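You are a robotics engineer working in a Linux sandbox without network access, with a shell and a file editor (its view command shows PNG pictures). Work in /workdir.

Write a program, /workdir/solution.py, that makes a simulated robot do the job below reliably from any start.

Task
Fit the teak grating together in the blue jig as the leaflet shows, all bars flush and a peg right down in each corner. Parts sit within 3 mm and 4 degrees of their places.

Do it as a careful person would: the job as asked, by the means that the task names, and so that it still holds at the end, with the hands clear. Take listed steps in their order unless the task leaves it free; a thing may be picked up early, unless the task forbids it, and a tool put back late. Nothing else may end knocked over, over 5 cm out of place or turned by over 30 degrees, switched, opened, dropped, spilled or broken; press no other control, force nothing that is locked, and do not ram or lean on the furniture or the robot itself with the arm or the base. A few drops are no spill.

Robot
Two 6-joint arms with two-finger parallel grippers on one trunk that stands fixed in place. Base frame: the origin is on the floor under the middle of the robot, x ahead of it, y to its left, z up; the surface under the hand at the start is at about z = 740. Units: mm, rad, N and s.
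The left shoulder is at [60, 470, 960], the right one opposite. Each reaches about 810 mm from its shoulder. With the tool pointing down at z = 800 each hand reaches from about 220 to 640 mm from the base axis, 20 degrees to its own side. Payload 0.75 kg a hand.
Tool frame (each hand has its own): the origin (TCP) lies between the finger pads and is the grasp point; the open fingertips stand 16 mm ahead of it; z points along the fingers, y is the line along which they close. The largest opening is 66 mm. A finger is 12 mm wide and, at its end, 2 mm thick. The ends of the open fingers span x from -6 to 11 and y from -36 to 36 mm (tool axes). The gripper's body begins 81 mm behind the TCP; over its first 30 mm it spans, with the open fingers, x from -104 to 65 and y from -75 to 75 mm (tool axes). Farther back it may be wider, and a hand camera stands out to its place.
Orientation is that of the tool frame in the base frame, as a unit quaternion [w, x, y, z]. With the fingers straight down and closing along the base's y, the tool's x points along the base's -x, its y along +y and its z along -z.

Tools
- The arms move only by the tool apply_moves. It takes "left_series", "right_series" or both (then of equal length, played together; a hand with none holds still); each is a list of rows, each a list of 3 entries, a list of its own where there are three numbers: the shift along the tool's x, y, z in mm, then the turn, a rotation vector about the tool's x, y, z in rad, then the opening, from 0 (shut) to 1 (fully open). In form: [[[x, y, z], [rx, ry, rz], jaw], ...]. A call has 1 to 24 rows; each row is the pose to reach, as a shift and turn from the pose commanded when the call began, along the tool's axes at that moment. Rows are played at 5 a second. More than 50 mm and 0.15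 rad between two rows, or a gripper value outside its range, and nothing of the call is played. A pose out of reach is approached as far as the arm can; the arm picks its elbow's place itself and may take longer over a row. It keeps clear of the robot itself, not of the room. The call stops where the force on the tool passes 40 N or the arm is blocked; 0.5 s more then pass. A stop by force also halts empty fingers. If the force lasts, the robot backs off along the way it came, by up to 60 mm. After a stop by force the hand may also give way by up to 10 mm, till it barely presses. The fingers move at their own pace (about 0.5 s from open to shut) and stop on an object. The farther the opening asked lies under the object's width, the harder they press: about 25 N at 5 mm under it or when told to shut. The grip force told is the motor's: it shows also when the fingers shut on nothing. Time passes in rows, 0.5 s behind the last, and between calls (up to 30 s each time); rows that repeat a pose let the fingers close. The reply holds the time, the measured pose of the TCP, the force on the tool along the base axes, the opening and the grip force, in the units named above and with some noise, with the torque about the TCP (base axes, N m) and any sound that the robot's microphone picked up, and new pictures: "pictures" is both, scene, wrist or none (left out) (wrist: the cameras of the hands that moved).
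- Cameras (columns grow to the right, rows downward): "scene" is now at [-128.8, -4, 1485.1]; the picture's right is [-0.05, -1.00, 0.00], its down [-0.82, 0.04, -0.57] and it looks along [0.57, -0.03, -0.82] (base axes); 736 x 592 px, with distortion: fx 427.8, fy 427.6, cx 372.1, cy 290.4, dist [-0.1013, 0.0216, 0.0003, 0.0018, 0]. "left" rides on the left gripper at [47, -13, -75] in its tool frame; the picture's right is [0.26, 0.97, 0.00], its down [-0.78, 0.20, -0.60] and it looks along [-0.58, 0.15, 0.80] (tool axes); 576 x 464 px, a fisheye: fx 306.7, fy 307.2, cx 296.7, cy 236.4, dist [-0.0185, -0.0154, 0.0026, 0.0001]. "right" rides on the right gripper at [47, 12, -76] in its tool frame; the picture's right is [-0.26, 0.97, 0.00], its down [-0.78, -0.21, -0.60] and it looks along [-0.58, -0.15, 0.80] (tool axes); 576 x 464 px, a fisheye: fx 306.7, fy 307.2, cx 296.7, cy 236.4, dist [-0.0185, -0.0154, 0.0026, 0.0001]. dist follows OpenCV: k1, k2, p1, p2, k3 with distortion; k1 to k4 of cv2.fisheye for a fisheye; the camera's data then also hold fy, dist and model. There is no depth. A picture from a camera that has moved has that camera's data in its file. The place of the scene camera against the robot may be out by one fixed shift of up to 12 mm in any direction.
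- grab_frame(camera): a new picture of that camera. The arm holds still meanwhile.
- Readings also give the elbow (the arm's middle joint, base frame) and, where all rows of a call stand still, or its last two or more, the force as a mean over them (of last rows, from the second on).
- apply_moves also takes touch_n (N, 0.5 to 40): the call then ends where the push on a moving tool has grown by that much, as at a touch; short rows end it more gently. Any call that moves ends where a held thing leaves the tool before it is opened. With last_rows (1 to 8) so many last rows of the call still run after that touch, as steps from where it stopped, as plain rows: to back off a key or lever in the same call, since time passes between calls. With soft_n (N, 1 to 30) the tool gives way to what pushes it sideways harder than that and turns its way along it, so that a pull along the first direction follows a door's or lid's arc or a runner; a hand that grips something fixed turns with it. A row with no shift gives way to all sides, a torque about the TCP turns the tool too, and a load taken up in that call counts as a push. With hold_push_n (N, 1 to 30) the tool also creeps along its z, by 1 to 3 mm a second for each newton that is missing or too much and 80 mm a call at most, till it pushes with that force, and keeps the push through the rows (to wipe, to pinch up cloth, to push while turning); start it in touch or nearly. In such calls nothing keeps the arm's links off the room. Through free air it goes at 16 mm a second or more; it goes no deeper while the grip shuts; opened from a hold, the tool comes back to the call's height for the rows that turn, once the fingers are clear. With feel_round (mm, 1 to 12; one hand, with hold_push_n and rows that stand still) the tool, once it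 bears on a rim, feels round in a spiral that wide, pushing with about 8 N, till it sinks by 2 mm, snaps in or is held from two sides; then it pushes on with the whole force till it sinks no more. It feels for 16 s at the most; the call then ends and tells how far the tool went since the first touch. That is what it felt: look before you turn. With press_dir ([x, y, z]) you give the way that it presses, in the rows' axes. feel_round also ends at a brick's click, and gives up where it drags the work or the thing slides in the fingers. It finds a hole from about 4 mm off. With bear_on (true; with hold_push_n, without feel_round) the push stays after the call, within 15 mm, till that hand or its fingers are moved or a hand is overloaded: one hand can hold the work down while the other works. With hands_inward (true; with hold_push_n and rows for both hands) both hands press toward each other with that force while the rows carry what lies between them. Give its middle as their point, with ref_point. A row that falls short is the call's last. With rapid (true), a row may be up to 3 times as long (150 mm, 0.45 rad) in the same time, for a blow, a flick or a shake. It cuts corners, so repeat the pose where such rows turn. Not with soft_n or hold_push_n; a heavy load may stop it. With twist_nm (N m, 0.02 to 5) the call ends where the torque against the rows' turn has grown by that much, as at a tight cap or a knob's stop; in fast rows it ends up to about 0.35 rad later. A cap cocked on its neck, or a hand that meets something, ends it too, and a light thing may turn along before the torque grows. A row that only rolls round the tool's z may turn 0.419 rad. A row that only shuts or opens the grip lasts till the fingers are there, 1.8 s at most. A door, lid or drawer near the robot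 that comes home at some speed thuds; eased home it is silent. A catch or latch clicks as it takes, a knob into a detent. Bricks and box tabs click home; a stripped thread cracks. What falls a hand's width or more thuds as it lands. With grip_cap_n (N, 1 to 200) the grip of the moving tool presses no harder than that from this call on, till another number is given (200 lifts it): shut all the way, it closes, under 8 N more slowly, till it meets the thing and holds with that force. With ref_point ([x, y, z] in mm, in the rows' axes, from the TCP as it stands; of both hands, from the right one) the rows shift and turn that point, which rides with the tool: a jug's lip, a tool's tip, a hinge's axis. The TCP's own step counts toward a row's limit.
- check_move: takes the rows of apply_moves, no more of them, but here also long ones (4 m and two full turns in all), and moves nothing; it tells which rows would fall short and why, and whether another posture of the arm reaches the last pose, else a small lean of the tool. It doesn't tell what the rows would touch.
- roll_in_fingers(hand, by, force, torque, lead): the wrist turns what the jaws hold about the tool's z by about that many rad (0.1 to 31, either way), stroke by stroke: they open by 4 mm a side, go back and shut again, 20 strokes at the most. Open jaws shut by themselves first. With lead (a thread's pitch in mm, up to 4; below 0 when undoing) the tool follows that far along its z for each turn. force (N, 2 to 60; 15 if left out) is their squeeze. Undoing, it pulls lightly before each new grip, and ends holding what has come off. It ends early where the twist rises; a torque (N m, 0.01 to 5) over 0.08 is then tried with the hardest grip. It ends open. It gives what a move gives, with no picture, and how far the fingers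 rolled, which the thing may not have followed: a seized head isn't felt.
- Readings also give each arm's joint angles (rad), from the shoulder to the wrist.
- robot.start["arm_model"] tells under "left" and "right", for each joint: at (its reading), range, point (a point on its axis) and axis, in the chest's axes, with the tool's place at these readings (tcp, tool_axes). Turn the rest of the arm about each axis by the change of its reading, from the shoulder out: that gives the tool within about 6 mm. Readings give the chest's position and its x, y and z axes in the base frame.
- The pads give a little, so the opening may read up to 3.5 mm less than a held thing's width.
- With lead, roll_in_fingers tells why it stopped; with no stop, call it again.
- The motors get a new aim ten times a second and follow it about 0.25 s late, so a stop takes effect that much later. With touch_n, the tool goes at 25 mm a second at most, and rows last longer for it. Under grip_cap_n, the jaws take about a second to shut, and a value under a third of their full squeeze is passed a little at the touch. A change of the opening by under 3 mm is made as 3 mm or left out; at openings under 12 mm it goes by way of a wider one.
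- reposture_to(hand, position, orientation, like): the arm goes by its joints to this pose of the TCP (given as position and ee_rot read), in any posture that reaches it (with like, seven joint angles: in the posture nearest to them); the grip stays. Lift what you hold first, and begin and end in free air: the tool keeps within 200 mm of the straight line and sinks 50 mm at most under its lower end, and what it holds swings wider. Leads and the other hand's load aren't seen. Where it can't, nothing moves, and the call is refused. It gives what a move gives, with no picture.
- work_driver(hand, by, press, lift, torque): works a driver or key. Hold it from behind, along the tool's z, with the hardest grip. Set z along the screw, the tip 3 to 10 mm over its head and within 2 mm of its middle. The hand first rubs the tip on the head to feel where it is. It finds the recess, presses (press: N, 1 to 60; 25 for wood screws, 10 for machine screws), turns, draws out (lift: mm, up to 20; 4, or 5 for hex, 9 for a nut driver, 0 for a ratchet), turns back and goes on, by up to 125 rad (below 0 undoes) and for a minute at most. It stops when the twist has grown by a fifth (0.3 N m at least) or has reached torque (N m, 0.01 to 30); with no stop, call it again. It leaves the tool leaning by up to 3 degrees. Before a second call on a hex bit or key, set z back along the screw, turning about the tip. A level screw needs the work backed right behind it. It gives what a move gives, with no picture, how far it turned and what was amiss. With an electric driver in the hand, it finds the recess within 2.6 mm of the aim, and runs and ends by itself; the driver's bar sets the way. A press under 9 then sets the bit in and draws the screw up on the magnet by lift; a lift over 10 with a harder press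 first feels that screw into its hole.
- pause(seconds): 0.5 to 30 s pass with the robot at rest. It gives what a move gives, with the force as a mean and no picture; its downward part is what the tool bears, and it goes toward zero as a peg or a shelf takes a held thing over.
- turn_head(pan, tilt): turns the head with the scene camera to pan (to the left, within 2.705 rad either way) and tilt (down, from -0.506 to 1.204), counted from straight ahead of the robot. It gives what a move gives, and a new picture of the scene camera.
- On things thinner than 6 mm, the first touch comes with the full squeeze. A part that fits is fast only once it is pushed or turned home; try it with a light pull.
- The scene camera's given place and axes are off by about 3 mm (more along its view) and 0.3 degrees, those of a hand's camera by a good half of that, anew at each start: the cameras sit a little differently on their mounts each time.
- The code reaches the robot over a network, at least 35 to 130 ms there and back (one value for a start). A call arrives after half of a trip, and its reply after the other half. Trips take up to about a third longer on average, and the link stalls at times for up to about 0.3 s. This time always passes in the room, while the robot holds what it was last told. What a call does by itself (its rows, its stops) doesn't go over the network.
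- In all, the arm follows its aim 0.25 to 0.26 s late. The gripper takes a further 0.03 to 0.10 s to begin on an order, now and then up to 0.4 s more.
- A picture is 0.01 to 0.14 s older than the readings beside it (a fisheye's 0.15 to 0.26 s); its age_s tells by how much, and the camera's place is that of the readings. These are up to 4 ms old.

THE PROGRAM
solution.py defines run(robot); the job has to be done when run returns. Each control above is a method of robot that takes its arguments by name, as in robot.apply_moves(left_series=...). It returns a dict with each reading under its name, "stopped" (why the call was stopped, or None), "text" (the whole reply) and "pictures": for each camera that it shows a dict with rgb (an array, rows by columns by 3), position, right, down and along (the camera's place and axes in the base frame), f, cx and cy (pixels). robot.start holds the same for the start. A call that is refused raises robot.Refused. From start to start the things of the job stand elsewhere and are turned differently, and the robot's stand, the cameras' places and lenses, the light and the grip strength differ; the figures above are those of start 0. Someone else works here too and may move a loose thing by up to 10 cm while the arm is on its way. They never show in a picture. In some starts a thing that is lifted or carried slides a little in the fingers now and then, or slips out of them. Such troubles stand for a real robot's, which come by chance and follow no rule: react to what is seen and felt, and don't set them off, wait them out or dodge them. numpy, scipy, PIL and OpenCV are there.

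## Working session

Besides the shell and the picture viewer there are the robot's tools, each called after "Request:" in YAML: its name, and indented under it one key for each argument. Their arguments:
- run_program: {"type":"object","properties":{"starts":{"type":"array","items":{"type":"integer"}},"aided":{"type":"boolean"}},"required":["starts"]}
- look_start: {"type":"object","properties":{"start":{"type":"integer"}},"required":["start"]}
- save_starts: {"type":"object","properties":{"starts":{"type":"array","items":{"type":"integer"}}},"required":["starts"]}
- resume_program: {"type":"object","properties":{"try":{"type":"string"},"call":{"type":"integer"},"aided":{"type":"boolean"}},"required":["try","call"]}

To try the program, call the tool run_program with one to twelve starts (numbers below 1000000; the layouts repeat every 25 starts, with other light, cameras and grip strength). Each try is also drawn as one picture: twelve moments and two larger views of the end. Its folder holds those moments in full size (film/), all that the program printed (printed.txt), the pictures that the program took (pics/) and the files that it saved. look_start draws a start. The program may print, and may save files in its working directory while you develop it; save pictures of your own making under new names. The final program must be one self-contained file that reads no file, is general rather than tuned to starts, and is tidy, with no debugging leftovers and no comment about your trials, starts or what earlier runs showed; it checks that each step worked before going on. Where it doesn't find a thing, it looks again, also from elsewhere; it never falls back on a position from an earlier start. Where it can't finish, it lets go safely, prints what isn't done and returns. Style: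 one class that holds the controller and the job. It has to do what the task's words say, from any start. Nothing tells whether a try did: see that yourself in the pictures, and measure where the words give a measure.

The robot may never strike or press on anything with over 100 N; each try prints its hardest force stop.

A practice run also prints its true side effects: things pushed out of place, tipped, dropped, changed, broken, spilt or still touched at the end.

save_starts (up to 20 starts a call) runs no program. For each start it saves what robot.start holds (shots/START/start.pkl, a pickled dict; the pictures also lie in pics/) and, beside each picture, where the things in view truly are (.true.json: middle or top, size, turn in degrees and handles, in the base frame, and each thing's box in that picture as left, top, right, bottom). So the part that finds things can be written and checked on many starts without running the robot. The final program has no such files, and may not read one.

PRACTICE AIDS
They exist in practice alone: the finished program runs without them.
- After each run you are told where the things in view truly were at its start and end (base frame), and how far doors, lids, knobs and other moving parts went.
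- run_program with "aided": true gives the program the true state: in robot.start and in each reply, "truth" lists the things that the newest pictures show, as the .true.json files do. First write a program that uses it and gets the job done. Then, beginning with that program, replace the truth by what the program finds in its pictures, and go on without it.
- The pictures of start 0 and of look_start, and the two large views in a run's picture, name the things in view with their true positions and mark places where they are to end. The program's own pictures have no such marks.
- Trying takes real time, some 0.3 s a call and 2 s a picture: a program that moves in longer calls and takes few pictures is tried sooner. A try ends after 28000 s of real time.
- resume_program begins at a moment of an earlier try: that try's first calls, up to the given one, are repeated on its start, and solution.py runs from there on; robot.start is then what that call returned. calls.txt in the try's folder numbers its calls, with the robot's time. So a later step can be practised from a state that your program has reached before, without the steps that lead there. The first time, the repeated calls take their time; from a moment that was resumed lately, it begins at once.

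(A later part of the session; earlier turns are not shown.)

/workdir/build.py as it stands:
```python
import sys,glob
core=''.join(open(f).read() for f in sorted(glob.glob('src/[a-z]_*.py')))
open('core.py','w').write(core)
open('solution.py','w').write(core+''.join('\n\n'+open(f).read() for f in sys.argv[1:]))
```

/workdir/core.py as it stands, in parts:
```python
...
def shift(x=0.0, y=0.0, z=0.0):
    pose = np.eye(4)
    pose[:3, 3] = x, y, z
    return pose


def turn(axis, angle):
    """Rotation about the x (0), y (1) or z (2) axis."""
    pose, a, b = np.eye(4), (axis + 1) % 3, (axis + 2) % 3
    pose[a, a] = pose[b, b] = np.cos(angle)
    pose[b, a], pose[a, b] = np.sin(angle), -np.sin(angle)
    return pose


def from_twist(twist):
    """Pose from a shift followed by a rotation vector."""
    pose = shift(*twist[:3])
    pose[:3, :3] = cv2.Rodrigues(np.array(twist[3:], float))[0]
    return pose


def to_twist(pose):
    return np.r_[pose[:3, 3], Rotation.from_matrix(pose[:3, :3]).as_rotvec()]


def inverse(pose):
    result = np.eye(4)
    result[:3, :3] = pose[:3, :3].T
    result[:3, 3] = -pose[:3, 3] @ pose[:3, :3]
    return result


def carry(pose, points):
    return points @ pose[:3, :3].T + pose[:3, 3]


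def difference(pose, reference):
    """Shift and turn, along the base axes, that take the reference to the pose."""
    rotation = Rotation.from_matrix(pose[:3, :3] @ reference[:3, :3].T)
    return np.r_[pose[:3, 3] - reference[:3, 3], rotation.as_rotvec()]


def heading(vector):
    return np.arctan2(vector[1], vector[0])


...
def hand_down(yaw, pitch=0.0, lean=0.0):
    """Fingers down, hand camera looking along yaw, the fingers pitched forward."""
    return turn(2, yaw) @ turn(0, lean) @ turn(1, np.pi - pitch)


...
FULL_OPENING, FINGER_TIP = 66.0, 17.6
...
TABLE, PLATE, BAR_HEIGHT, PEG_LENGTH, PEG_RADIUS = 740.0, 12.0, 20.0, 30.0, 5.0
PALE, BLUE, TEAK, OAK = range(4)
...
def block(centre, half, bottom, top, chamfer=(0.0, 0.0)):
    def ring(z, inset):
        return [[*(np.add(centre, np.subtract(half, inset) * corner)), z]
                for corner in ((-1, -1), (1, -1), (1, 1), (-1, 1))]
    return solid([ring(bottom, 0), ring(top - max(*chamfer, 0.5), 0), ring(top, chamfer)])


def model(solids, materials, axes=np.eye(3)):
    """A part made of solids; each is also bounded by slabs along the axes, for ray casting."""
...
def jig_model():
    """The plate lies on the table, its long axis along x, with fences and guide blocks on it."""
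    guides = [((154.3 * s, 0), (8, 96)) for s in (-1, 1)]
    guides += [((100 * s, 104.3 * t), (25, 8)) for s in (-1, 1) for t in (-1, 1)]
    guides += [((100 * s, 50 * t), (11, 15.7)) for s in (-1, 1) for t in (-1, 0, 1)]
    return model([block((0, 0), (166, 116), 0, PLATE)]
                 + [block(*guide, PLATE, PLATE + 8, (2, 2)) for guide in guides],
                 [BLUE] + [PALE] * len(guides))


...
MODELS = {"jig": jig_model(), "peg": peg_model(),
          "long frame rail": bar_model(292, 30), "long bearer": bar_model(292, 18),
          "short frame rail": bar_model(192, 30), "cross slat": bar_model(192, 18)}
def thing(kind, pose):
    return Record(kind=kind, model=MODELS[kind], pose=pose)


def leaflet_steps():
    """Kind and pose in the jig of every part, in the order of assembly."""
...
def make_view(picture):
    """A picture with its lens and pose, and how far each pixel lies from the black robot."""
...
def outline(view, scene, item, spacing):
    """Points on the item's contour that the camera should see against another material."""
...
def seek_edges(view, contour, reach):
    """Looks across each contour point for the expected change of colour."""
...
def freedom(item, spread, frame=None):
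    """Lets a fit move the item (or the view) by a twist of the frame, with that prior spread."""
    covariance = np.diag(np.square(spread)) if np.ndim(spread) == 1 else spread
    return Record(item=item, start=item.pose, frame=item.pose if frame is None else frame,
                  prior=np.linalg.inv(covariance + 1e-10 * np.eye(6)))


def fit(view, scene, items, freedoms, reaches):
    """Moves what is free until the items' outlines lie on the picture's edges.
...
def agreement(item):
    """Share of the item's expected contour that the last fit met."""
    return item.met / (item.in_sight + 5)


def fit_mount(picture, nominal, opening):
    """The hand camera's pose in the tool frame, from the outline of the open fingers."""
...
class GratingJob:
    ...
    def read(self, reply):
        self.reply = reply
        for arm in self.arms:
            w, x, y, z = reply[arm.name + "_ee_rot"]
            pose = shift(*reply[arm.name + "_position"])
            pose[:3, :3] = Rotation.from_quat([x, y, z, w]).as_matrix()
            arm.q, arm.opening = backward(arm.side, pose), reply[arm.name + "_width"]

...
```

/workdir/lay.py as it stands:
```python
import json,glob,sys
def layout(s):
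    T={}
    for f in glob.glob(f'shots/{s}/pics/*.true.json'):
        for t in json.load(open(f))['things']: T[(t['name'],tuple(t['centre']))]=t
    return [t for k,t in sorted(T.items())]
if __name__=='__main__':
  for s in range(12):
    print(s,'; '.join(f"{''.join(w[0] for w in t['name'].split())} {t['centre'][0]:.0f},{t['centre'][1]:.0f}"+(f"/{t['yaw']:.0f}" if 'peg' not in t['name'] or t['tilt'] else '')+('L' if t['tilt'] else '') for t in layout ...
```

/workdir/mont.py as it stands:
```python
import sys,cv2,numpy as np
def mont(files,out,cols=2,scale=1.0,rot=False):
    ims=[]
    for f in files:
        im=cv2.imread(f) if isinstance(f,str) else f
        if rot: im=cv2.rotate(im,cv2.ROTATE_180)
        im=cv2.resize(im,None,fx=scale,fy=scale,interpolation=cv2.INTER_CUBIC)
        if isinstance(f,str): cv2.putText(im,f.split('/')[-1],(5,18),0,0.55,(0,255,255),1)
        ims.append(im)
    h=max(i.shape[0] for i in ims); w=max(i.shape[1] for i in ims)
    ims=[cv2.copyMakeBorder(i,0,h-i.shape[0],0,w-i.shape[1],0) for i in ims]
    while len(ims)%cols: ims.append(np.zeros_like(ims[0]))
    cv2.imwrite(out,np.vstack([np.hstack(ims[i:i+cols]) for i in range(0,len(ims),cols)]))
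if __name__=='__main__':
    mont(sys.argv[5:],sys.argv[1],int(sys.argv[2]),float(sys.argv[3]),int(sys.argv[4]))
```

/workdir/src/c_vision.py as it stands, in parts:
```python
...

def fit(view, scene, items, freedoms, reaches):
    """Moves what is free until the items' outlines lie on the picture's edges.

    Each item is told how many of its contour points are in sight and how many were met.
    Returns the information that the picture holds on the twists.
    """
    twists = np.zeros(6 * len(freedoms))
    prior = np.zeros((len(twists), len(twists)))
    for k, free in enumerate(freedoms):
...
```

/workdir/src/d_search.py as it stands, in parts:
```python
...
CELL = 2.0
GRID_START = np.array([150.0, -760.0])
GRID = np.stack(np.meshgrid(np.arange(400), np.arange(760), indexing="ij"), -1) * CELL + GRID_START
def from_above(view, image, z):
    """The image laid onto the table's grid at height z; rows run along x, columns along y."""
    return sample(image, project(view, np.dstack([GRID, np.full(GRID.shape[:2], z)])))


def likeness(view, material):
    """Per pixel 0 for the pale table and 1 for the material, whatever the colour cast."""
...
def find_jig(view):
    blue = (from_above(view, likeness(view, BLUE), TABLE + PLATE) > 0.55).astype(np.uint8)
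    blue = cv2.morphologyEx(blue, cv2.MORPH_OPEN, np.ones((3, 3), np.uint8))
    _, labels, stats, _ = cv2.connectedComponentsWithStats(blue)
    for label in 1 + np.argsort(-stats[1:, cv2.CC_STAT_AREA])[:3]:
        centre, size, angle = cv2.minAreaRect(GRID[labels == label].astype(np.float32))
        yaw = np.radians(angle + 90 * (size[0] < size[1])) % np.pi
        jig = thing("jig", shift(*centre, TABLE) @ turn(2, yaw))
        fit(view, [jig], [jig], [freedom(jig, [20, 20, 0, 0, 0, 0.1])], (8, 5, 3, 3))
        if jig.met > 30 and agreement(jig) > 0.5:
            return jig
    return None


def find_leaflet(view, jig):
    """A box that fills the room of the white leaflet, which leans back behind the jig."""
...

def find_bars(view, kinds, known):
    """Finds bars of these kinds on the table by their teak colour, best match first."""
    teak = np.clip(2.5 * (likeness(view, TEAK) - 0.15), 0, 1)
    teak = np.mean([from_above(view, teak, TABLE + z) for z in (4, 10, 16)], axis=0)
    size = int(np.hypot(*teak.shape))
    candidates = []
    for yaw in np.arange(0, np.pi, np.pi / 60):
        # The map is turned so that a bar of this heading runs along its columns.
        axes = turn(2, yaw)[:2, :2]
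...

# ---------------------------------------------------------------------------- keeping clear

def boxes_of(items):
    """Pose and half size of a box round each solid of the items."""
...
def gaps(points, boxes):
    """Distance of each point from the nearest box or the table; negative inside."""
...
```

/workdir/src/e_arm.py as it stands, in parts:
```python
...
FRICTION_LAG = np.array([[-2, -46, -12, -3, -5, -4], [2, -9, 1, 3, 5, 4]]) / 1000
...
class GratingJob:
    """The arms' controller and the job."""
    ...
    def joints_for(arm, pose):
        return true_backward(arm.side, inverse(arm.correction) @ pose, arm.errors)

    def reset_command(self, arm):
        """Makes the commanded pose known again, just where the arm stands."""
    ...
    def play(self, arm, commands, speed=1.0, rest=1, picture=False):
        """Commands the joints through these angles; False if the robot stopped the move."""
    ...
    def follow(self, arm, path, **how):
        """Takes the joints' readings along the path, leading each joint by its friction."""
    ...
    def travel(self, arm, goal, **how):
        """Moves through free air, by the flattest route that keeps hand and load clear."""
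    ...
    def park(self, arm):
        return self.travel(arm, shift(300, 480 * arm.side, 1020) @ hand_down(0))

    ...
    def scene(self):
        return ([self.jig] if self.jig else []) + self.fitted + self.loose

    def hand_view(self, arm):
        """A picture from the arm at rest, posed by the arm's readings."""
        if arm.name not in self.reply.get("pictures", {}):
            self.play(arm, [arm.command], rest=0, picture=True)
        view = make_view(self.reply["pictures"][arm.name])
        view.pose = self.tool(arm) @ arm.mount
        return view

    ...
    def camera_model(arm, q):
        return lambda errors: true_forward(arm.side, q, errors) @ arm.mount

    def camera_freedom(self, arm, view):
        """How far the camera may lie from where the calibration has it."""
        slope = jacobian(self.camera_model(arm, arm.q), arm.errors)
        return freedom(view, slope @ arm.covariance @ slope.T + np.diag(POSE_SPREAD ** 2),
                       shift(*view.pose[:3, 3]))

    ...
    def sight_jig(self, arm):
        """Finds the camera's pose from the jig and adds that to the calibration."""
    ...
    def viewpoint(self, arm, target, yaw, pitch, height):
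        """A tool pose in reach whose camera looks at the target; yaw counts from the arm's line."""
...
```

View /workdir/v/a.png

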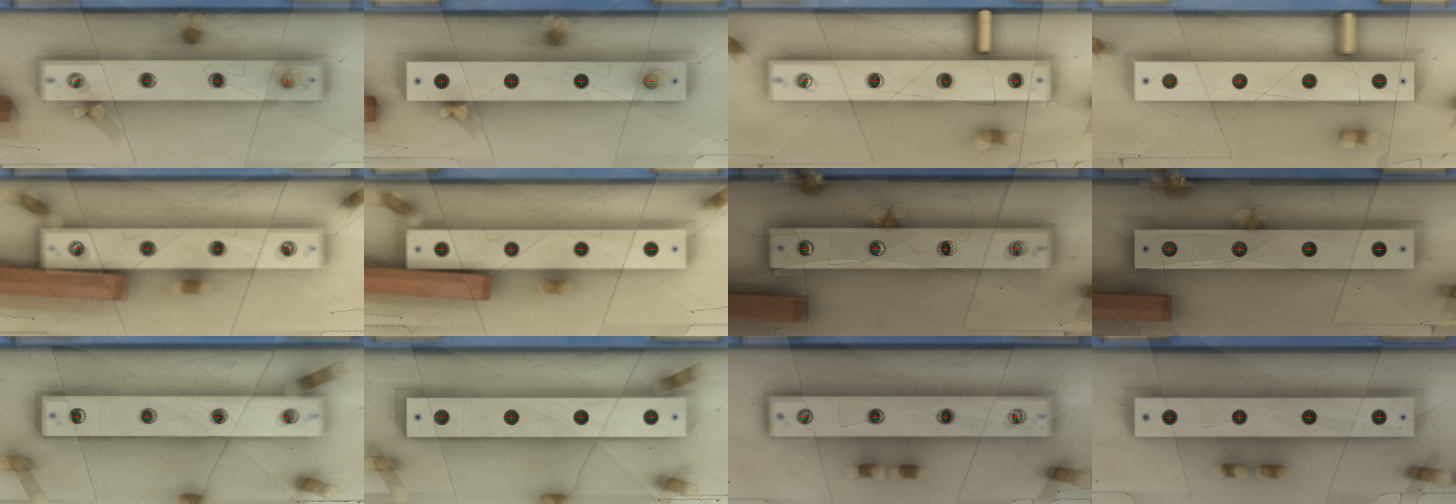

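```bash
cd /workdir && python - <<'E'
p='/workdir/src/b_parts.py'; s=open(p).read()
s=s.replace('''    """The plate lies on the table, its long axis along x, with fences and guide blocks on it."""''','''    """The plate, long along x, with its fences and guide blocks, and the peg rack before it."""''')
s=s.replace('''    return model([block((0, 0), (166, 116), 0, PLATE)]
                 + [block(*guide, PLATE, PLATE + 8, (2, 2)) for guide in guides],
                 [BLUE] + [PALE] * len(guides))''','''    solids = [block((0, 0), (166, 116), 0, PLATE), block((0, 168), (100, 14), 0, PLATE)]
    solids += [block(*guide, PLATE, PLATE + 8, (2, 2)) for guide in guides]
    return model(solids, [BLUE] + [PALE] * (len(solids) - 1))''')
open(p,'w').write(s)
p='/workdir/src/d_search.py'; s=open(p).read()
old=s[s.index("def find_bars("):s.index("# ---------------------------------------------------------------------------- keeping clear")]
new='''def oblongs(evidence, sizes, turns, least):
    """Places where an oblong of one of the sizes stands out: score, size and pose, best first."""
    side, found = int(np.hypot(*evidence.shape)), []
    for yaw in np.arange(turns) * np.pi / turns:
        # The map is turned so that an oblong of this heading runs along its columns.
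        axes = turn(2, yaw)[:2, :2]
        origin = np.array(evidence.shape) / 2 - axes @ [side / 2, side / 2]
        turned = cv2.warpAffine(evidence, np.c_[axes[::-1, ::-1], origin[::-1]], (side, side),
                                flags=cv2.INTER_LINEAR | cv2.WARP_INVERSE_MAP)
        for size in sizes:
            length, width = (int(extent / CELL) | 1 for extent in size)
            strip, cap = cv2.blur(turned, (3, length)), cv2.blur(turned, (width, 3))
            rim = sum(np.roll(strip, s * (width // 2 + 4), 1) + np.roll(cap, s * (length // 2 + 4), 0)
                      for s in (-1, 1))
            score = cv2.blur(turned, (width, length)) - 0.35 * rim
            peaks = (score > least) & (score == cv2.dilate(score, np.ones((11, 7), np.uint8)))
            found += [(score[tuple(cell)], size,
                       shift(*GRID_START + CELL * (origin + axes @ cell)) @ turn(2, yaw))
                      for cell in np.argwhere(peaks)]
    return sorted(found, key=lambda match: -match[0])


def overlaps(item, others):
    """Whether the item's long axis runs through any of the others."""
    axis = np.eye(3)[item.model.half.argmax()] * (item.model.half - 4)
    spine = carry(item.pose, np.linspace(-1, 1, 31)[:, None] * axis)
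    return gaps(spine, boxes_of(others)).min() < 2


def find_bars(view, kinds, known):
    """Finds bars of these kinds on the table by their teak colour, best match first."""
    teak = np.clip(2.5 * (likeness(view, TEAK) - 0.15), 0, 1)
    teak = np.min([from_above(view, teak, TABLE + z) for z in (7, 14)], axis=0)
    bars, sizes = [], {(2 * MODELS[kind].half[0], 22) for kind in kinds}
    for _, (length, _), place in oblongs(teak, sizes, 60, 0.45):
        guesses = [thing(kind, shift(z=TABLE + BAR_HEIGHT / 2) @ place) for kind in sorted(set(kinds))
                   if 2 * MODELS[kind].half[0] == length]
        if overlaps(guesses[0], known + bars):
            continue
        for bar in guesses:
            fit(view, known + bars + [bar], [bar], [freedom(bar, [6, 6, 0, 0, 0, 0.04])], (4, 3, 3))
        bar = max(guesses, key=agreement)
        if agreement(bar) > 0.4:
            bars.append(bar)
    return bars


def oak_marks(view):
    """Per pixel up to 1 where a small thing is yellower than its surroundings, but not teak."""
    oak, teak = likeness(view, OAK), likeness(view, TEAK)
    reddish = cv2.dilate((teak > 0.15 + 0.42 * np.maximum(oak, 0)).astype(np.uint8), np.ones((3, 3)))
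    ground = cv2.medianBlur((np.clip(oak + 1, 0.9, 2) * 120).astype(np.uint8), 61) / 120 - 1
    return (np.clip(2.5 * (oak - np.minimum(ground, 0.4)), 0, 1) * (1 - reddish)).astype(np.float32)


def find_pegs(views, known, floor=TABLE):
    """Finds pegs that stand or lie on the floor's level, from where the views agree on oak."""
    marks, levels = [oak_marks(view) for view in views], []
    for z in floor + np.array([PEG_RADIUS, PEG_LENGTH / 2, PEG_LENGTH - 4]):
        total, weights = 0, 1e-4
        for view, mark in zip(views, marks):
            seen = from_above(view, np.dstack([mark, (view.clear > 2).astype(np.float32)]), z)
            offset = np.linalg.norm(GRID - view.pose[:2, 3], axis=2)
            weight = seen[..., 1] * (150 / np.hypot(offset, view.pose[2, 3] - z)) ** 2
            total, weights = total + weight * np.sqrt(seen[..., 0]), weights + weight
        levels.append(((total / (weights + 0.02)) ** 2).astype(np.float32))
    standing = oblongs(np.minimum(levels[1], levels[2]), [(6, 6)], 1, 0.3)
    lying = oblongs(levels[0], [(26, 6)], 18, 0.3)
    guesses = [(score, shift(z=floor + PEG_LENGTH / 2) @ place) for score, _, place in standing]
    guesses += [(score, shift(z=floor + PEG_RADIUS) @ place @ turn(1, np.pi / 2))
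                for score, _, place in lying]
    pegs = []
    for score, pose in sorted(guesses, key=lambda guess: -guess[0]):
        peg = thing("peg", pose)
        peg.score = score
        if not overlaps(peg, [item for item in known if item.kind != "jig"] + pegs):
            pegs.append(peg)
    return pegs


'''
s=s.replace(old,new); open(p,'w').write(s)
E
python build.py && cat > t9.py <<'E'
from core import *
import pickle,time,sys
from lay import layout
np.set_printoptions(linewidth=200,suppress=True,precision=1)
for s in range(12):
    D=pickle.load(open(f'runs/009_start{s}/data.pkl','rb')); v=make_view(D['scene']); j=thing('jig',D['jig']); T=layout(s); t=time.time()
    B=find_bars(v,[k for k,_ in leaflet_steps()[:10]],[j]); t1=time.time()-t; out=[]
    for b in B:
        m=min(T,key=lambda t:np.linalg.norm(b.pose[:3,3]-t['centre'])); e=np.linalg.norm(b.pose[:3,3]-m['centre'])
        out.append(f"{e:.0f}/{agreement(b):.2f}"+('' if m['name']==b.kind else '!'+b.kind))
    V=[]
    for d in D['views']: w=make_view(d['P']); w.pose=d['pose']; V.append(w)
    t=time.time(); P=find_pegs(V,[j]+B); t2=time.time()-t; o2=[]
    for b in P:
        m=min(T,key=lambda t:np.linalg.norm(b.pose[:3,3]-t['centre'])); e=b.pose[:3,3]-m['centre']
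        o2.append(f"{b.score:.2f}{e.round(0)}")
    L=find_leaflet(v,j)
    print(s,len(B),' '.join(out),f'{t1:.1f}s\n    ',' '.join(o2),f'{t2:.1f}s',(L[0]@shift(-100,0,-120))[:2,3],L[1][1].round(),np.degrees(heading(L[0][:3,0])).round())
E
python t9.py
```

```text
0 10 3/0.84 1/0.90 3/0.91 6/0.94 5/0.78 6/0.94 6/0.95 8/0.92 1/0.90 3/0.89 2.9s
     0.94[0. 3. 0.] 0.87[1. 3. 0.] 0.80[2. 2. 0.] 0.78[2. 1. 0.] 0.44[190. -94.   5.] 0.37[-176.   60.   -5.] 2.7s [700. -90.] 228.0 6.0
1 11 16/0.89 12/0.70 14/0.88 16/0.95 21/0.91 14/0.85 19/0.87 14/0.95 15/0.90 21/0.89 395/0.46!long frame rail 3.0s
     0.89[12.  5.  0.] 0.80[14.  5.  0.] 0.79[13.  4.  0.] 0.62[14.  4.  0.] 0.47[-161.   46.  -10.] 0.41[ 255. -212.   -5.] 0.34[357.  24.   5.] 0.33[ 189. -132.    5.] 2.5s [741. -20.] 229.0 14.0
2 10 6/0.69 8/0.71 8/0.88 17/0.92 14/0.87 11/0.87 12/0.88 15/0.68 8/0.82 10/0.85 2.0s
     0.84[10.  5.  0.] 0.83[11.  4.  0.] 0.78[10.  3.  0.] 0.62[11.  6.  0.] 0.46[-250.   93.    0.] 0.40[-281.  123.  -10.] 0.35[-234.   73.    0.] 0.34[-280.  189.  -10.] 0.32[-185.   49.    5.] 1.8s [841.  85.] 230.0 -9.0
3 10 2/0.77 11/0.91 8/0.82 6/0.90 8/0.80 13/0.85 9/0.95 14/0.67 4/0.88 10/0.89 1.7s
     0.88[4. 4. 0.] 0.87[7. 6. 0.] 0.75[4. 5. 0.] 0.67[5. 6. 0.] 0.39[235. -61.   5.] 0.34[237. -85.   5.] 0.33[-144. -155.   -5.] 0.33[-158.   22.   -5.] 0.31[-160.   46.   -5.] 1.8s [792.  33.] 230.0 0.0
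4 10 11/0.91 12/0.90 9/0.91 10/0.88 14/0.86 14/0.88 9/0.91 10/0.76 12/0.88 13/0.86 2.7s
     0.91[ 4. -7.  0.] 0.72[ 6. -9.  0.] 0.72[ 6. -7.  0.] 0.59[ 5. -9.  0.] 0.36[-185.  -99.    0.] 0.34[-200. -104.  -10.] 0.32[-188.   48.  -10.] 0.30[-3. 77. -5.] 0.30[-286.  -55.   -5.] 2.7s [ 826. -130.] 228.0 -6.0
5 10 5/0.64 4/0.69 7/0.90 4/0.66 8/0.85 7/0.86 7/0.71 6/0.93 4/0.70 5/0.67 2.9s
     0.86[6. 3. 0.] 0.83[5. 3. 0.] 0.78[6. 3. 0.] 0.73[4. 4. 0.] 0.32[266.  71.   5.] 0.32[-169. -159.   -5.] 0.31[-189.  125.   -5.] 0.31[35. -7.  0.] 2.6s [776.  82.] 229.0 -3.0
6 10 1/0.92 6/0.91 6/0.91 5/0.84 7/0.90 7/0.91 6/0.86 6/0.72 5/0.88 8/0.89 3.3s
     0.89[1. 2. 0.] 0.88[4. 0. 0.] 0.87[3. 1. 0.] 0.79[2. 0. 0.] 0.38[413.  58.   5.] 2.7s [716.  19.] 228.0 9.0
7 10 11/0.88 12/0.67 10/0.88 7/0.91 12/0.84 10/0.70 10/0.93 11/0.73 9/0.91 11/0.87 3.5s
     0.80[8. 2. 0.] 0.78[8. 3. 0.] 0.69[ 10.   8. -10.] 0.61[10.  3.  0.] 2.7s [ 828. -144.] 228.0 6.0
8 10 13/0.68 16/0.87 13/0.77 13/0.69 14/0.78 20/0.88 13/0.72 14/0.80 18/0.83 14/0.87 2.9s
     0.81[15. -1.  0.] 0.79[13. -1.  0.] 0.78[14. -2.  0.] 0.75[14. -1.  0.] 0.41[-190.  141.  -10.] 0.33[-191.   80.  -10.] 0.31[-219.  -96.   -5.] 0.31[175.   3.  -5.] 2.7s [815. 152.] 229.0 11.0
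9 10 10/0.91 13/0.79 12/0.91 12/0.89 14/0.74 14/0.87 15/0.93 16/0.68 13/0.90 11/0.89 3.3s
     0.82[11.  3.  0.] 0.78[11.  3.  0.] 0.77[10.  2.  0.] 0.71[11.  2.  0.] 0.39[250.  -3.  -5.] 2.6s [768. 120.] 228.0 -6.0
10 10 7/0.70 5/0.69 10/0.87 7/0.89 10/0.75 9/0.93 8/0.84 9/0.92 6/0.69 8/0.90 2.2s
     0.92[5. 6. 0.] 0.85[5. 6. 0.] 0.76[4. 5. 0.] 0.71[5. 6. 0.] 0.32[-112. -120.  -10.] 1.9s [734.   8.] 227.0 0.0
11 10 3/0.94 4/0.69 2/0.69 3/0.75 5/0.68 4/0.82 6/0.84 3/0.95 3/0.78 3/0.87 2.2s
     0.90[3. 0. 0.] 0.85[4. 2. 0.] 0.81[2. 1. 0.] 0.73[4. 0. 0.] 0.43[222.   1.   5.] 0.36[222. -85.   5.] 1.9s [771.   6.] 227.0 -3.0
```

```bash
cd /workdir && python - <<'E'
p='/workdir/src/d_search.py'; s=open(p).read()
old=s[s.index("    standing = oblongs(np.minimum(levels[1]"):s.index("# ---------------------------------------------------------------------------- keeping clear")]
new='''    guesses = [shift(z=floor + PEG_LENGTH / 2) @ place for _, _, place
               in oblongs(np.minimum(levels[1], levels[2]), [(6, 6)], 1, 0.3)[:8]]
    guesses += [shift(z=floor + PEG_RADIUS) @ place @ turn(1, np.pi / 2) for _, _, place
                in oblongs(levels[0], [(26, 6)], 18, 0.3)[:12]]
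    guesses = [thing("peg", pose) for pose in guesses]
    for peg in guesses:
        met = in_sight = 0
        for view in sorted(views, key=lambda v: -np.linalg.norm(v.pose[:3, 3] - peg.pose[:3, 3]))[-4:]:
            fit(view, known + [peg], [peg], [resting(peg, 1.5, 0.1)], (3, 3))
            met, in_sight = met + peg.met, in_sight + peg.in_sight
        peg.met, peg.in_sight = met, in_sight
    pegs = []
    for peg in sorted(guesses, key=agreement, reverse=True):
        if agreement(peg) > 0.2 and not overlaps(peg, [k for k in known if k.kind != "jig"] + pegs):
            pegs.append(peg)
    return pegs


'''
s=s.replace(old,new)
s=s.replace("[freedom(bar, [6, 6, 0, 0, 0, 0.04])]","[resting(bar, 6, 0.04)]").replace("[freedom(jig, [20, 20, 0, 0, 0, 0.1])]","[resting(jig, 20, 0.1)]")
s=s.replace("        if agreement(bar) > 0.4:\n            bars.append(bar)","        if agreement(bar) > 0.5 and [b.kind for b in bars].count(bar.kind) < kinds.count(bar.kind):\n            bars.append(bar)")
open(p,'w').write(s)
p='/workdir/src/c_vision.py'; s=open(p).read()
s=s.replace('''def fit(view, scene''','''def resting(item, slide, spin):
    """The freedom of a thing that rests on a level surface."""
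    return freedom(item, [slide, slide, 0, 0, 0, spin], shift(*item.pose[:3, 3]))


def fit(view, scene''')
open(p,'w').write(s)
E
python build.py && sed -i 's/{b.score:.2f}{e.round(0)}/{agreement(b):.2f}({b.in_sight}){e.round(0)}/; s/print(s,len(B),.*/print(s,len(B)," ".join(o2),f"{t2:.1f}s")/' t9.py && python t9.py
```

```text
0 10 0.95(144)[1. 3. 0.] 0.89(42)[ 1.  2. -0.] 0.75(58)[0. 2. 0.] 0.74(56)[1. 3. 0.] 2.6s
1 10 0.95(162)[14.  4. -0.] 0.92(104)[12.  4. -0.] 0.88(123)[13.  4.  0.] 0.66(72)[13.  4.  0.] 2.9s
2 10 0.96(158)[10.  5. -0.] 0.92(72)[10.  5.  0.] 0.89(156)[ 8.  5. -0.] 0.85(96)[ 9.  5. -0.] 2.0s
3 10 0.95(131)[5. 5. 0.] 0.94(122)[ 5.  5. -0.] 0.91(72)[5. 5. 0.] 0.84(65)[ 5.  5. -0.] 2.0s
4 10 0.94(83)[ 6. -8. -0.] 0.88(72)[ 7. -9.  0.] 0.86(133)[ 5. -8. -0.] 0.71(61)[ 6. -8.  0.] 2.2s
5 10 0.95(134)[ 5.  2. -0.] 0.87(112)[ 4.  2. -0.] 0.73(21)[5. 1. 0.] 0.61(65)[5. 4. 0.] 2.7s
6 10 0.96(113)[ 3.  0. -0.] 0.96(108)[ 2. -0. -0.] 0.93(119)[ 2.  1. -0.] 0.88(99)[3. 0. 0.] 3.0s
7 10 0.89(126)[8. 3. 0.] 0.86(31)[ 8.  2. -0.] 0.79(72)[9. 3. 0.] 0.48(22)[ 10.   8. -10.] 3.0s
8 10 0.93(98)[15. -0.  0.] 0.92(161)[14. -1. -0.] 0.91(76)[14. -1. -0.] 0.71(72)[15. -1. -0.] 3.0s
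9 10 0.94(72)[13.  2.  0.] 0.93(78)[12.  3. -0.] 0.89(68)[13.  2. -0.] 0.78(72)[12.  3.  0.] 3.0s
10 10 0.93(132)[ 3.  5. -0.] 0.91(112)[ 4.  6. -0.] 0.81(72)[4. 5. 0.] 0.60(52)[3. 5. 0.] 2.9s
11 10 0.94(83)[ 3.  1. -0.] 0.94(74)[ 3.  1. -0.] 0.89(119)[ 3.  1. -0.] 0.82(116)[3. 0. 0.] 3.0s
```

```bash
cd /workdir && cat > src/d_zgrips.py <<'E'
# ---------------------------------------------------------------------------- grips

TIP = shift(3.5, 0, FINGER_TIP)


def grip(hand, width, play, cost):
    """hand is the pose of the fingertips in the part; play is each finger's room to either side."""
    return Record(pose=hand @ inverse(TIP), width=width, opening=width + 2 * play, cost=cost)


def side_grip(kind, offset, pitch, lean=0.0, depth=10.0):
    hand = shift(3 * np.sin(pitch) - offset, 0, BAR_HEIGHT / 2 - depth) @ hand_down(0, pitch, lean)
    return grip(hand, 2 * MODELS[kind].half[1], 6, offset / 50 + 2 * pitch + 12 * abs(lean))


def tooth_grip(offset, pitch):
    hand = shift(offset, 3 * np.sin(pitch), 2 + 5 * np.sin(pitch)) @ hand_down(np.pi / 2, pitch)
    return grip(hand, 31.2, 4.5, 1 + abs(offset) / 50 + 2 * pitch)


E
cat > src/f_job.py <<'E'
    def measure_load(self, arm, view, firm):
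        """Finds how the part lies in the fingers; firm if it was measured since it was gripped."""
        part, tool = arm.held, self.tool(arm)
        spread = np.array([4, 1, 3, 0.08, 0.12, 0.04])
        part.pose = tool @ arm.grip
        fit(view, self.scene(), [part], [freedom(part, spread, tool @ TIP)],
            (8, 5, 3, 3) if firm else (24, 16, 10, 6, 4, 3, 3))
        arm.grip = inverse(tool) @ part.pose

    def look(self, arm, target=None, firm=False):
        """Updates the hand's pose, its load and the loose parts near it from one picture."""
        view = self.hand_view(arm)
        if arm.held:
            self.measure_load(arm, view, firm)
        eye = view.pose[:3, 3]
        near = [item for item in self.scene() if item is not arm.held and
                np.linalg.norm(item.pose[:3, 3] - eye) < 170 + np.linalg.norm(item.model.slabs[0, 0])]
        freedoms = [resting(item, 6, 0.05) for item in near if any(item is part for part in self.loose)]
        fit(view, self.scene(), near, [self.camera_freedom(arm, view)] + freedoms,
            (6, 4, 3) if firm else (24, 16, 10, 6, 4, 3))
        for free in freedoms:
            if agreement(free.item) < 0.5:
                free.item.pose = free.start
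        arm.correction = view.pose @ inverse(self.camera_model(arm, arm.q)(arm.errors))
        if arm.held:
            arm.held.pose = self.tool(arm) @ arm.grip
        return view

    # ------------------------------------------------------------------------ handling

    def set_jaw(self, arm, opening, **how):
        arm.jaw = opening
        self.play(arm, [arm.command], **how)

    def glide(self, arm, goal, **how):
        """Moves along a straight line."""
        start = self.tool(arm)
        twist = to_twist(inverse(start) @ goal)
        steps = int(np.linalg.norm(twist[:3]) / 14) + 1
        return self.follow(arm, [self.joints_for(arm, start @ from_twist(twist * (k + 1) / steps))
                                 for k in range(steps)], **how)

    def settle(self, arm, goal, tolerance, tries=4):
        """Brings the fingertips to the goal."""
        for _ in range(tries):
            error = difference(self.tool(arm) @ TIP, goal @ TIP)
            if np.linalg.norm(error * [1, 1, 1, 50, 50, 50]) < tolerance:
                break
            self.follow(arm, [self.joints_for(arm, goal)])

E
cat > devlib.py <<'E'
import pickle
np.set_printoptions(linewidth=200,suppress=True,precision=1)
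LOG=open('log.txt','w')
def log(*a): print(*a,file=LOG,flush=True)
def tw(t): return np.r_[t[:3],np.degrees(t[3:])]
def overlay(view,scene,items,name=None):
    im=cv2.resize(view.rgb[...,::-1].astype(np.uint8),None,fx=1.5,fy=1.5,interpolation=cv2.INTER_CUBIC)
    for it in items:
        c=outline(view,scene,it,4)
        if c is None: continue
        seek_edges(view,c,3); off=((c.seen-c.pixel)*c.normal).sum(1)
        for u,o,k in zip(c.pixel,off,c.found):
            cv2.circle(im,tuple((((u+.5)*1.5-.5)*16).astype(int).tolist()),16,(0,255,0) if k and abs(o)<.8 else (0,255,255) if k else (0,0,255),-1,cv2.LINE_AA,4)
    im=cv2.rotate(im,cv2.ROTATE_180) if view.fisheye else im
    if name: cv2.putText(im,name,(5,20),0,.7,(0,255,255),2); cv2.imwrite(name+'.jpg',im)
    return im
E
cat > dev2.py <<'E'
def run(robot):
    J=GratingJob(robot); L,R=J.arms
    for a in J.arms:
        a.mount,_=fit_mount(robot.start['pictures'][a.name],a.mount,a.opening)
        J.reset_command(a); J.park(a)
    v=make_view(robot.grab_frame(camera='scene')['pictures']['scene'])
    J.jig=find_jig(v); c=J.jig.pose[:3,3]; J.fixtures=[find_leaflet(v,J.jig)]
    J.loose=find_bars(v,[k for k,_ in leaflet_steps()[:10]],[J.jig])
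    for a in J.arms:
        s=a.side
        for dx,dy,yaw,pitch,dist in((-40,0,0,.05,150),(-110,130,.8,-.25,150),(0,60,.7,.3,85),(-40,0,-.8,.3,85)):
            J.travel(a,J.viewpoint(a,c+[dx,dy*s,0],yaw*s,pitch,dist),rest=2,picture=True); J.sight_jig(a)
        J.park(a)
    near=lambda x,y:min(J.loose,key=lambda b:np.hypot(b.pose[0,3]-x,b.pose[1,3]-y))
    rail,slat,srail,bearer=near(566,219),near(514,-415),near(406,-381),near(367,254)
    for b in (rail,): 
        if b.pose[0,0]<0: b.pose=b.pose@turn(2,np.pi)
    for b in (slat,srail):
        if b.pose[1,0]<0: b.pose=b.pose@turn(2,np.pi)
    if bearer.pose[1,0]>0: bearer.pose=bearer.pose@turn(2,np.pi)
    tests=[(L,rail,side_grip(rail.kind,100,.5),'side100'),(L,rail,side_grip(rail.kind,50,.3,0,14),'side50deep'),(L,rail,side_grip(rail.kind,50,.6),'side50'),
           (L,bearer,tooth_grip(0,.6),'tooth0'),(L,bearer,tooth_grip(-100,.3),'tooth100'),
           (R,srail,side_grip(srail.kind,50,.6),'sr50'),(R,slat,side_grip(slat.kind,0,.2,-.4),'lean'),(R,srail,side_grip(srail.kind,0,.2,-.4),'leanrail')]
    for k,(a,b,g,name) in enumerate(tests):
        a.jaw=FULL_OPENING
        ok=J.travel(a,shift(z=55)@b.pose@g.pose,rest=2,picture=True); p0=b.pose
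        v=J.look(a); log(name,ok,'hover',b.met,b.in_sight,tw(difference(b.pose,p0))); overlay(v,J.scene(),J.scene(),f'e{k}a')
        a.jaw=g.opening
        J.glide(a,shift(z=16)@b.pose@g.pose,rest=2,picture=True); p0=b.pose
        v=J.look(a,firm=True); log('  near',b.met,b.in_sight,tw(difference(b.pose,p0)),'err',tw(difference(J.tool(a),shift(z=16)@b.pose@g.pose)))
        goal=b.pose@g.pose
        J.glide(a,goal); log('  down',tw(difference(J.tool(a),goal)))
        for _ in range(3): J.settle(a,goal,.8,1); log('  settle',tw(difference(J.tool(a),goal)),(a.command-a.q)*1000)
        a.held,a.grip=b,inverse(J.tool(a))@b.pose; g0=a.grip
        J.set_jaw(a,0,rest=2,picture=True); v=J.look(a); log('  shut',a.opening,J.reply[a.name+'_gripper_force'],b.met,b.in_sight,tw(difference(inverse(TIP)@a.grip,inverse(TIP)@g0))*0,tw(to_twist(inverse(TIP)@a.grip@inverse(g0)@TIP)))
        J.glide(a,shift(z=45)@goal,rest=2,picture=True); v=J.look(a); overlay(v,J.scene(),J.scene(),f'e{k}b')
        log('  lifted',a.opening,b.met,b.in_sight,tw(to_twist(inverse(TIP)@a.grip@inverse(g0)@TIP)),[(t['centre'],t['yaw'],t['tilt']) for t in J.reply.get('truth',[]) if t['centre'][2]>757 and t['centre'][2]<850])
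        J.play(a,[a.command],rest=15,picture=True); v=J.look(a,firm=True); log('  later',a.opening,b.met,b.in_sight,tw(to_twist(inverse(TIP)@a.grip@inverse(g0)@TIP)))
        J.glide(a,goal); J.settle(a,goal,1,2); J.set_jaw(a,g.opening); a.held=None; b.pose=goal@inverse(g.pose)
        J.glide(a,shift(z=60)@goal)
E
python build.py devlib.py dev2.py && python -c "import solution"
```

```text
(no output)
```

Request:
run_program:
  starts: [0]
  aided: true

```text
start 0: the program ran to its end; ended at 306 s after 130 calls; force stops 0; side effects: none; picture: runs/010_start0/film.png
truly, at the start (base frame, mm): long frame rail middle [544.0, 458.0, 750.0], turned 178.0 degrees; long bearer middle [620.0, 349.0, 750.0], turned 20.0 degrees; long bearer middle [367.0, 254.0, 750.0], turned 80.0 degrees; long frame rail middle [566.0, 219.0, 750.0], turned 5.0 degrees; short frame rail middle [406.0, -381.0, 750.0], turned -91.0 degrees; cross slat middle [330.0, -278.0, 750.0], turned -89.0 degrees; cross slat middle [462.0, -420.0, 750.0], turned -93.0 degrees; cross slat middle [514.0, -415.0, 750.0], turned -90.0 degrees; cross slat middle [752.0, -430.0, 750.0], turned -46.0 degrees; short frame rail middle [573.0, -386.0, 750.0], turned -85.0 degrees; oak peg middle [348.0, 15.0, 755.0], turned -90.0 degrees; oak peg middle [381.0, -53.0, 755.0], turned -30.0 degrees; oak peg middle [326.0, -124.0, 755.0], turned 51.0 degrees; oak peg middle [486.0, -279.0, 755.0], turned 47.0 degrees
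truly, at the end (base frame, mm): long frame rail middle [544.0, 458.0, 750.0], turned 178.0 degrees; long bearer middle [620.0, 349.0, 750.0], turned 20.0 degrees; long bearer middle [367.0, 255.0, 750.0], turned 80.0 degrees; long frame rail middle [575.0, 209.0, 750.0], turned 5.0 degrees; short frame rail middle [399.0, -376.0, 750.0], turned -93.0 degrees; cross slat middle [330.0, -278.0, 750.0], turned -89.0 degrees; cross slat middle [462.0, -420.0, 750.0], turned -93.0 degrees; cross slat middle [520.0, -415.0, 750.0], turned -89.0 degrees; cross slat middle [752.0, -430.0, 750.0], turned -46.0 degrees; short frame rail middle [573.0, -386.0, 750.0], turned -85.0 degrees; oak peg middle [348.0, 15.0, 755.0], turned -90.0 degrees; oak peg middle [381.0, -53.0, 755.0], turned -30.0 degrees; oak peg middle [326.0, -124.0, 755.0], turned 51.0 degrees; oak peg middle [486.0, -279.0, 755.0], turned 47.0 degrees
```

```bash
cd /workdir; cat runs/010*/log.txt
```

```text
side100 True hover 375 385 [-0.1 -2.4  0.  -0.   0.   0.1]
  near 430 433 [-0.8  0.6  0.  -0.   0.   0. ] err [ 2.7 -1.5  4.7 -0.6 -0.4 -0.1]
  down [ 0.3  3.  -1.3  0.6  0.2  0.1]
  settle [ 0.6  1.6  0.1  0.3 -0.1  0.3] [  1.3 -46.4   0.5   3.5 -10.2  -1.9]
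  settle [ 0.2 -0.2  0.5 -0.4  0.1  0.1] [  3.6 -43.7  -0.4  -4.5  -4.9   0.6]
  settle [ 0.2 -0.2  0.5 -0.4  0.1  0.1] [  3.6 -43.7  -0.4  -4.5  -4.9   0.6]
  shut 29.4 25.5 310 320 [ 0. -0.  0.  0.  0. -0.] [ 0.2 -0.3 -0.   0.3  0.  -0.3]
  lifted 29.4 316 325 [ 0.2 -0.3  0.1  0.3  0.  -0.3] [([564.0, 220.0, 787.0], 5.0, 1)]
  later 29.4 317 325 [ 0.1 -0.3  0.1  0.4  0.  -0.3]
side50deep True hover 347 403 [ 3.5 -3.8  0.  -0.   0.   0.1]
  near 439 450 [-0.2 -0.2  0.  -0.  -0.  -0.1] err [ 0.8 -0.4  0.4  0.2  0.2  0. ]
  down [ 1.2 -1.2  0.5 -0.3 -0.4 -0.1]
  settle [-0.4  0.9 -1.3  0.2 -0.  -0. ] [ 0.1 -6.1 -1.7  2.8  4.2 -1.6]
  settle [-1.5  1.6 -1.1  0.4  0.4  0.2] [  0.2 -47.7  -9.9   4.5  -5.9  -4.8]
  settle [ 0.4 -0.8  1.6 -0.1 -0.2  0.3] [ -0.7 -45.2  -9.3   5.6  -4.5 -11.3]
  shut 29.4 25.0 363 394 [ 0. -0. -0.  0.  0. -0.] [ 0.2 -1.  -0.2  0.4  0.1 -0.5]
  lifted 29.4 380 413 [ 0.2 -0.9 -0.1  0.4  0.1 -0.5] [([567.0, 215.0, 789.0], 5.0, 0)]
  later 29.4 380 415 [ 0.2 -0.9 -0.1  0.5  0.1 -0.5]
side50 True hover 314 360 [ 3.4 -2.1  0.  -0.   0.   0.4]
  near 398 432 [-0.6 -0.   0.  -0.   0.   0. ] err [-0.3 -1.4  2.5 -0.4 -0.2 -0.3]
  down [ 0.7  0.1 -0.   0.1 -0.   0.2]
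  settle [ 0.7  0.1 -0.   0.1 -0.   0.2] [ -2.4  -3.  -14.    0.8  -3.4  -2.9]
  settle [ 0.7  0.1 -0.   0.1 -0.   0.2] [ -2.4  -3.  -14.    0.8  -3.4  -2.9]
  settle [ 0.7  0.1 -0.   0.1 -0.   0.2] [ -2.4  -3.  -14.    0.8  -3.4  -2.9]
  shut 29.4 24.9 298 299 [ 0.  0. -0.  0.  0. -0.] [ 0.5 -0.  -0.3  0.3  0.  -0.3]
  lifted 29.4 308 309 [ 0.5 -0.  -0.3  0.3 -0.3 -0.3] [([570.0, 213.0, 790.0], 5.0, 0)]
  later 29.4 305 306 [ 0.5 -0.  -0.3  0.3 -0.3 -0.3]
tooth0 True hover 305 342 [ 2.8 -3.1 -0.  -0.  -0.   0. ]
  near 347 417 [-0.8  0.2  0.   0.   0.  -0.1] err [ 0.7 -3.4  5.5 -0.5 -0.4 -0.1]
  down [ 1.1 -1.3  1.5 -0.5 -0.2 -0. ]
  settle [ 1.4  0.7  0.8  0.2 -0.3  0.1] [-0.6  8.  -6.  -7.6  2.5  9.1]
  settle [ 1.6  0.5  0.6  0.2 -0.3 -0.2] [ 2.4  7.3  6.8 -4.9 -9.9 10.3]
  settle [ 0.6  0.7  0.6  0.3 -0.1  0. ] [  2.6   8.6   7.8 -21.6 -12.4  27.2]
  shut 30.4 24.7 356 375 [ 0.  0. -0. -0.  0. -0.] [ 0.2  0.4 -1.8 -0.7  4.5 -0.2]
  lifted 30.4 294 313 [ 0.2  0.3 -2.  -0.5  5.1 -0.1] [([367.0, 254.0, 793.0], 79.0, 0)]
  later 30.4 295 323 [ 0.2  0.5 -2.  -0.5  4.7 -0.1]
tooth100 True hover 228 260 [ 1.   0.4 -0.   0.  -0.   1. ]
  near 233 279 [-0.6  0.7 -0.  -0.   0.  -0.2] err [ 0.9 -2.7  2.4 -0.3 -0.7  0.1]
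  down [-0.4  0.5  1.2 -0.   0.1 -0. ]
  settle [-0.1  0.5  1.1 -0.2  0.1 -0. ] [  1.7   9.6  -6.  -48.5  -6.   50.7]
  settle [ 1.3  0.1  0.8  0.2 -0.5  0. ] [ -0.7  11.   -6.1  13.5  -3.5 -12.9]
  settle [ 1.5  0.1  0.8  0.1 -0.5  0. ] [ -2.7  12.2  -5.8  30.4   2.9 -33.6]
  shut 30.4 25.8 208 226 [ 0.  0. -0. -0. -0. -0.] [ 1.3  0.3 -2.3 -0.1 -6.6 -0. ]
  lifted 30.4 208 227 [ 1.5  0.5 -2.7 -0.3 -8.  -0. ] [([362.0, 254.0, 794.0], 80.0, 1)]
  later 30.4 207 226 [ 1.6  0.6 -2.7 -0.3 -8.1 -0. ]
sr50 True hover 329 331 [ 2.1  1.7  0.  -0.   0.   0.1]
  near 490 505 [-0.3  0.2  0.  -0.   0.  -0.1] err [-1.6 -1.4 -0.4 -0.2 -0.3  0.2]
  down [0.8 0.7 0.3 0.1 0.2 0.4]
  settle [ 4.8  0.8  5.3 -0.  -1.2 -0.2] [ -4.6 -31.4   2.1   1.6  -3.4  -5.9]
  settle [ 0.3 -1.5  0.7 -0.3 -0.2  0. ] [-2.6  0.   1.5  1.9  3.1  3. ]
  settle [-2.1  0.1 -1.7  0.   0.4  0.3] [ 0.3 -4.5  1.1  6.3  0.6 -5.4]
  shut 29.4 24.8 411 455 [-0.  0.  0.  0.  0.  0.] [-0.4  2.   0.7  1.5  0.1  0.2]
  lifted 29.4 400 428 [-0.2  2.   0.3  1.2  0.3  0.4] [([406.0, -380.0, 794.0], -93.0, 0)]
  later 29.4 379 409 [-0.2  2.   0.3  1.2  0.3  0.4]
lean True hover 181 188 [-0.8  0.4 -0.   0.  -0.  -0.2]
  near 203 216 [-0.6 -0.3 -0.   0.  -0.   0. ] err [ 0.2  1.   0.9 -0.2  0.2  0. ]
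  down [-0.3 -0.6 -0.1 -0.1  0.1  0.3]
  settle [-0.3 -0.6 -0.1 -0.1  0.1  0.3] [  0.1  -4.    2.1  21.2  -7.4 -15.6]
  settle [-0.3 -0.6 -0.1 -0.1  0.1  0.3] [  0.1  -4.    2.1  21.2  -7.4 -15.6]
  settle [-0.3 -0.6 -0.1 -0.1  0.1  0.3] [  0.1  -4.    2.1  21.2  -7.4 -15.6]
  shut 17.3 24.6 165 216 [ 0.  0.  0. -0. -0. -0.] [ 1.5  0.4  0.6 -0.1 -0.8 -1.4]
  lifted 17.3 79 132 [ 2.   0.7 -0.4  1.1 -0.6 -1.2] [([514.0, -416.0, 801.0], -90.0, 24)]
  later 17.3 78 131 [ 2.8  0.7 -0.6  1.6 -0.3 -1.3]
leanrail True hover 187 189 [ 0.5 -1.   0.  -0.   0.   0.3]
  near 228 235 [-0.1  0.7  0.  -0.  -0.   0.1] err [-1.9  7.   3.5  2.7  0.2  1.3]
  down [17.8  8.4 21.6  2.5 -4.4  0.2]
  settle [16.6  8.8 20.9  2.4 -4.3  0.8] [  9.8  63.6  17.4 -46.2  -4.1  48. ]
  settle [14.9  9.1 20.4  2.9 -3.5  0.8] [ 17.3  63.8  31.4  36.6  -7.9 -31. ]
  settle [13.9  9.6 20.4  2.8 -3.9  0.8] [ 19.8  65.5  37.9 -40.6  -8.9  41.2]
  shut 0.0 18.5 0 118 [ 0. -0.  0. -0.  0.  0.] [-0. -0. -0. -0.  0.  0.]
  lifted 0.0 5 122 [-0.7 -0.5 -0.6 -0.9  2.6 -2.1] []
  later 0.0 9 121 [-0.9 -0.6 -0.7 -0.2  2.2 -1.8]
```

```bash
cd /workdir && python mont.py v/a.png 2 0.8 0 runs/010_start0/e{0b,3b,5b,6b}.jpg && cat > dev3.py <<'E'
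def run(robot):
    J=GratingJob(robot); L,a=J.arms; rng=np.random.default_rng(0)
    for b in J.arms: J.reset_command(b); J.park(b)
    for name,P in(('mid',shift(470,-120,830)@hand_down(0,.3)),('far',shift(560,0,830)@hand_down(1.57,.6))):
        J.travel(a,P); q0=J.joints_for(a,P); log(name,q0.round(2).tolist())
        for var,back,n in(('A',20,1),('B',20,4),('C',8,2),('D',40,2)):
            E=[]
            for k in range(7):
                c=q0+FRICTION_LAG[1]+rng.normal(0,.003,6); b=c-(FRICTION_LAG[1]-FRICTION_LAG[0])-back/1000
                J.play(a,[b,b]+[b+(c-b)*(i+1)/n for i in range(n)],rest=2); E.append((c-a.q)*1000)
            q1=a.q; J.play(a,[c],rest=4)
            log(var,np.mean(E,0),np.std(E,0),'creep',(a.q-q1)*1000)
E
python build.py devlib.py dev3.py
```

```text
(no output)
```

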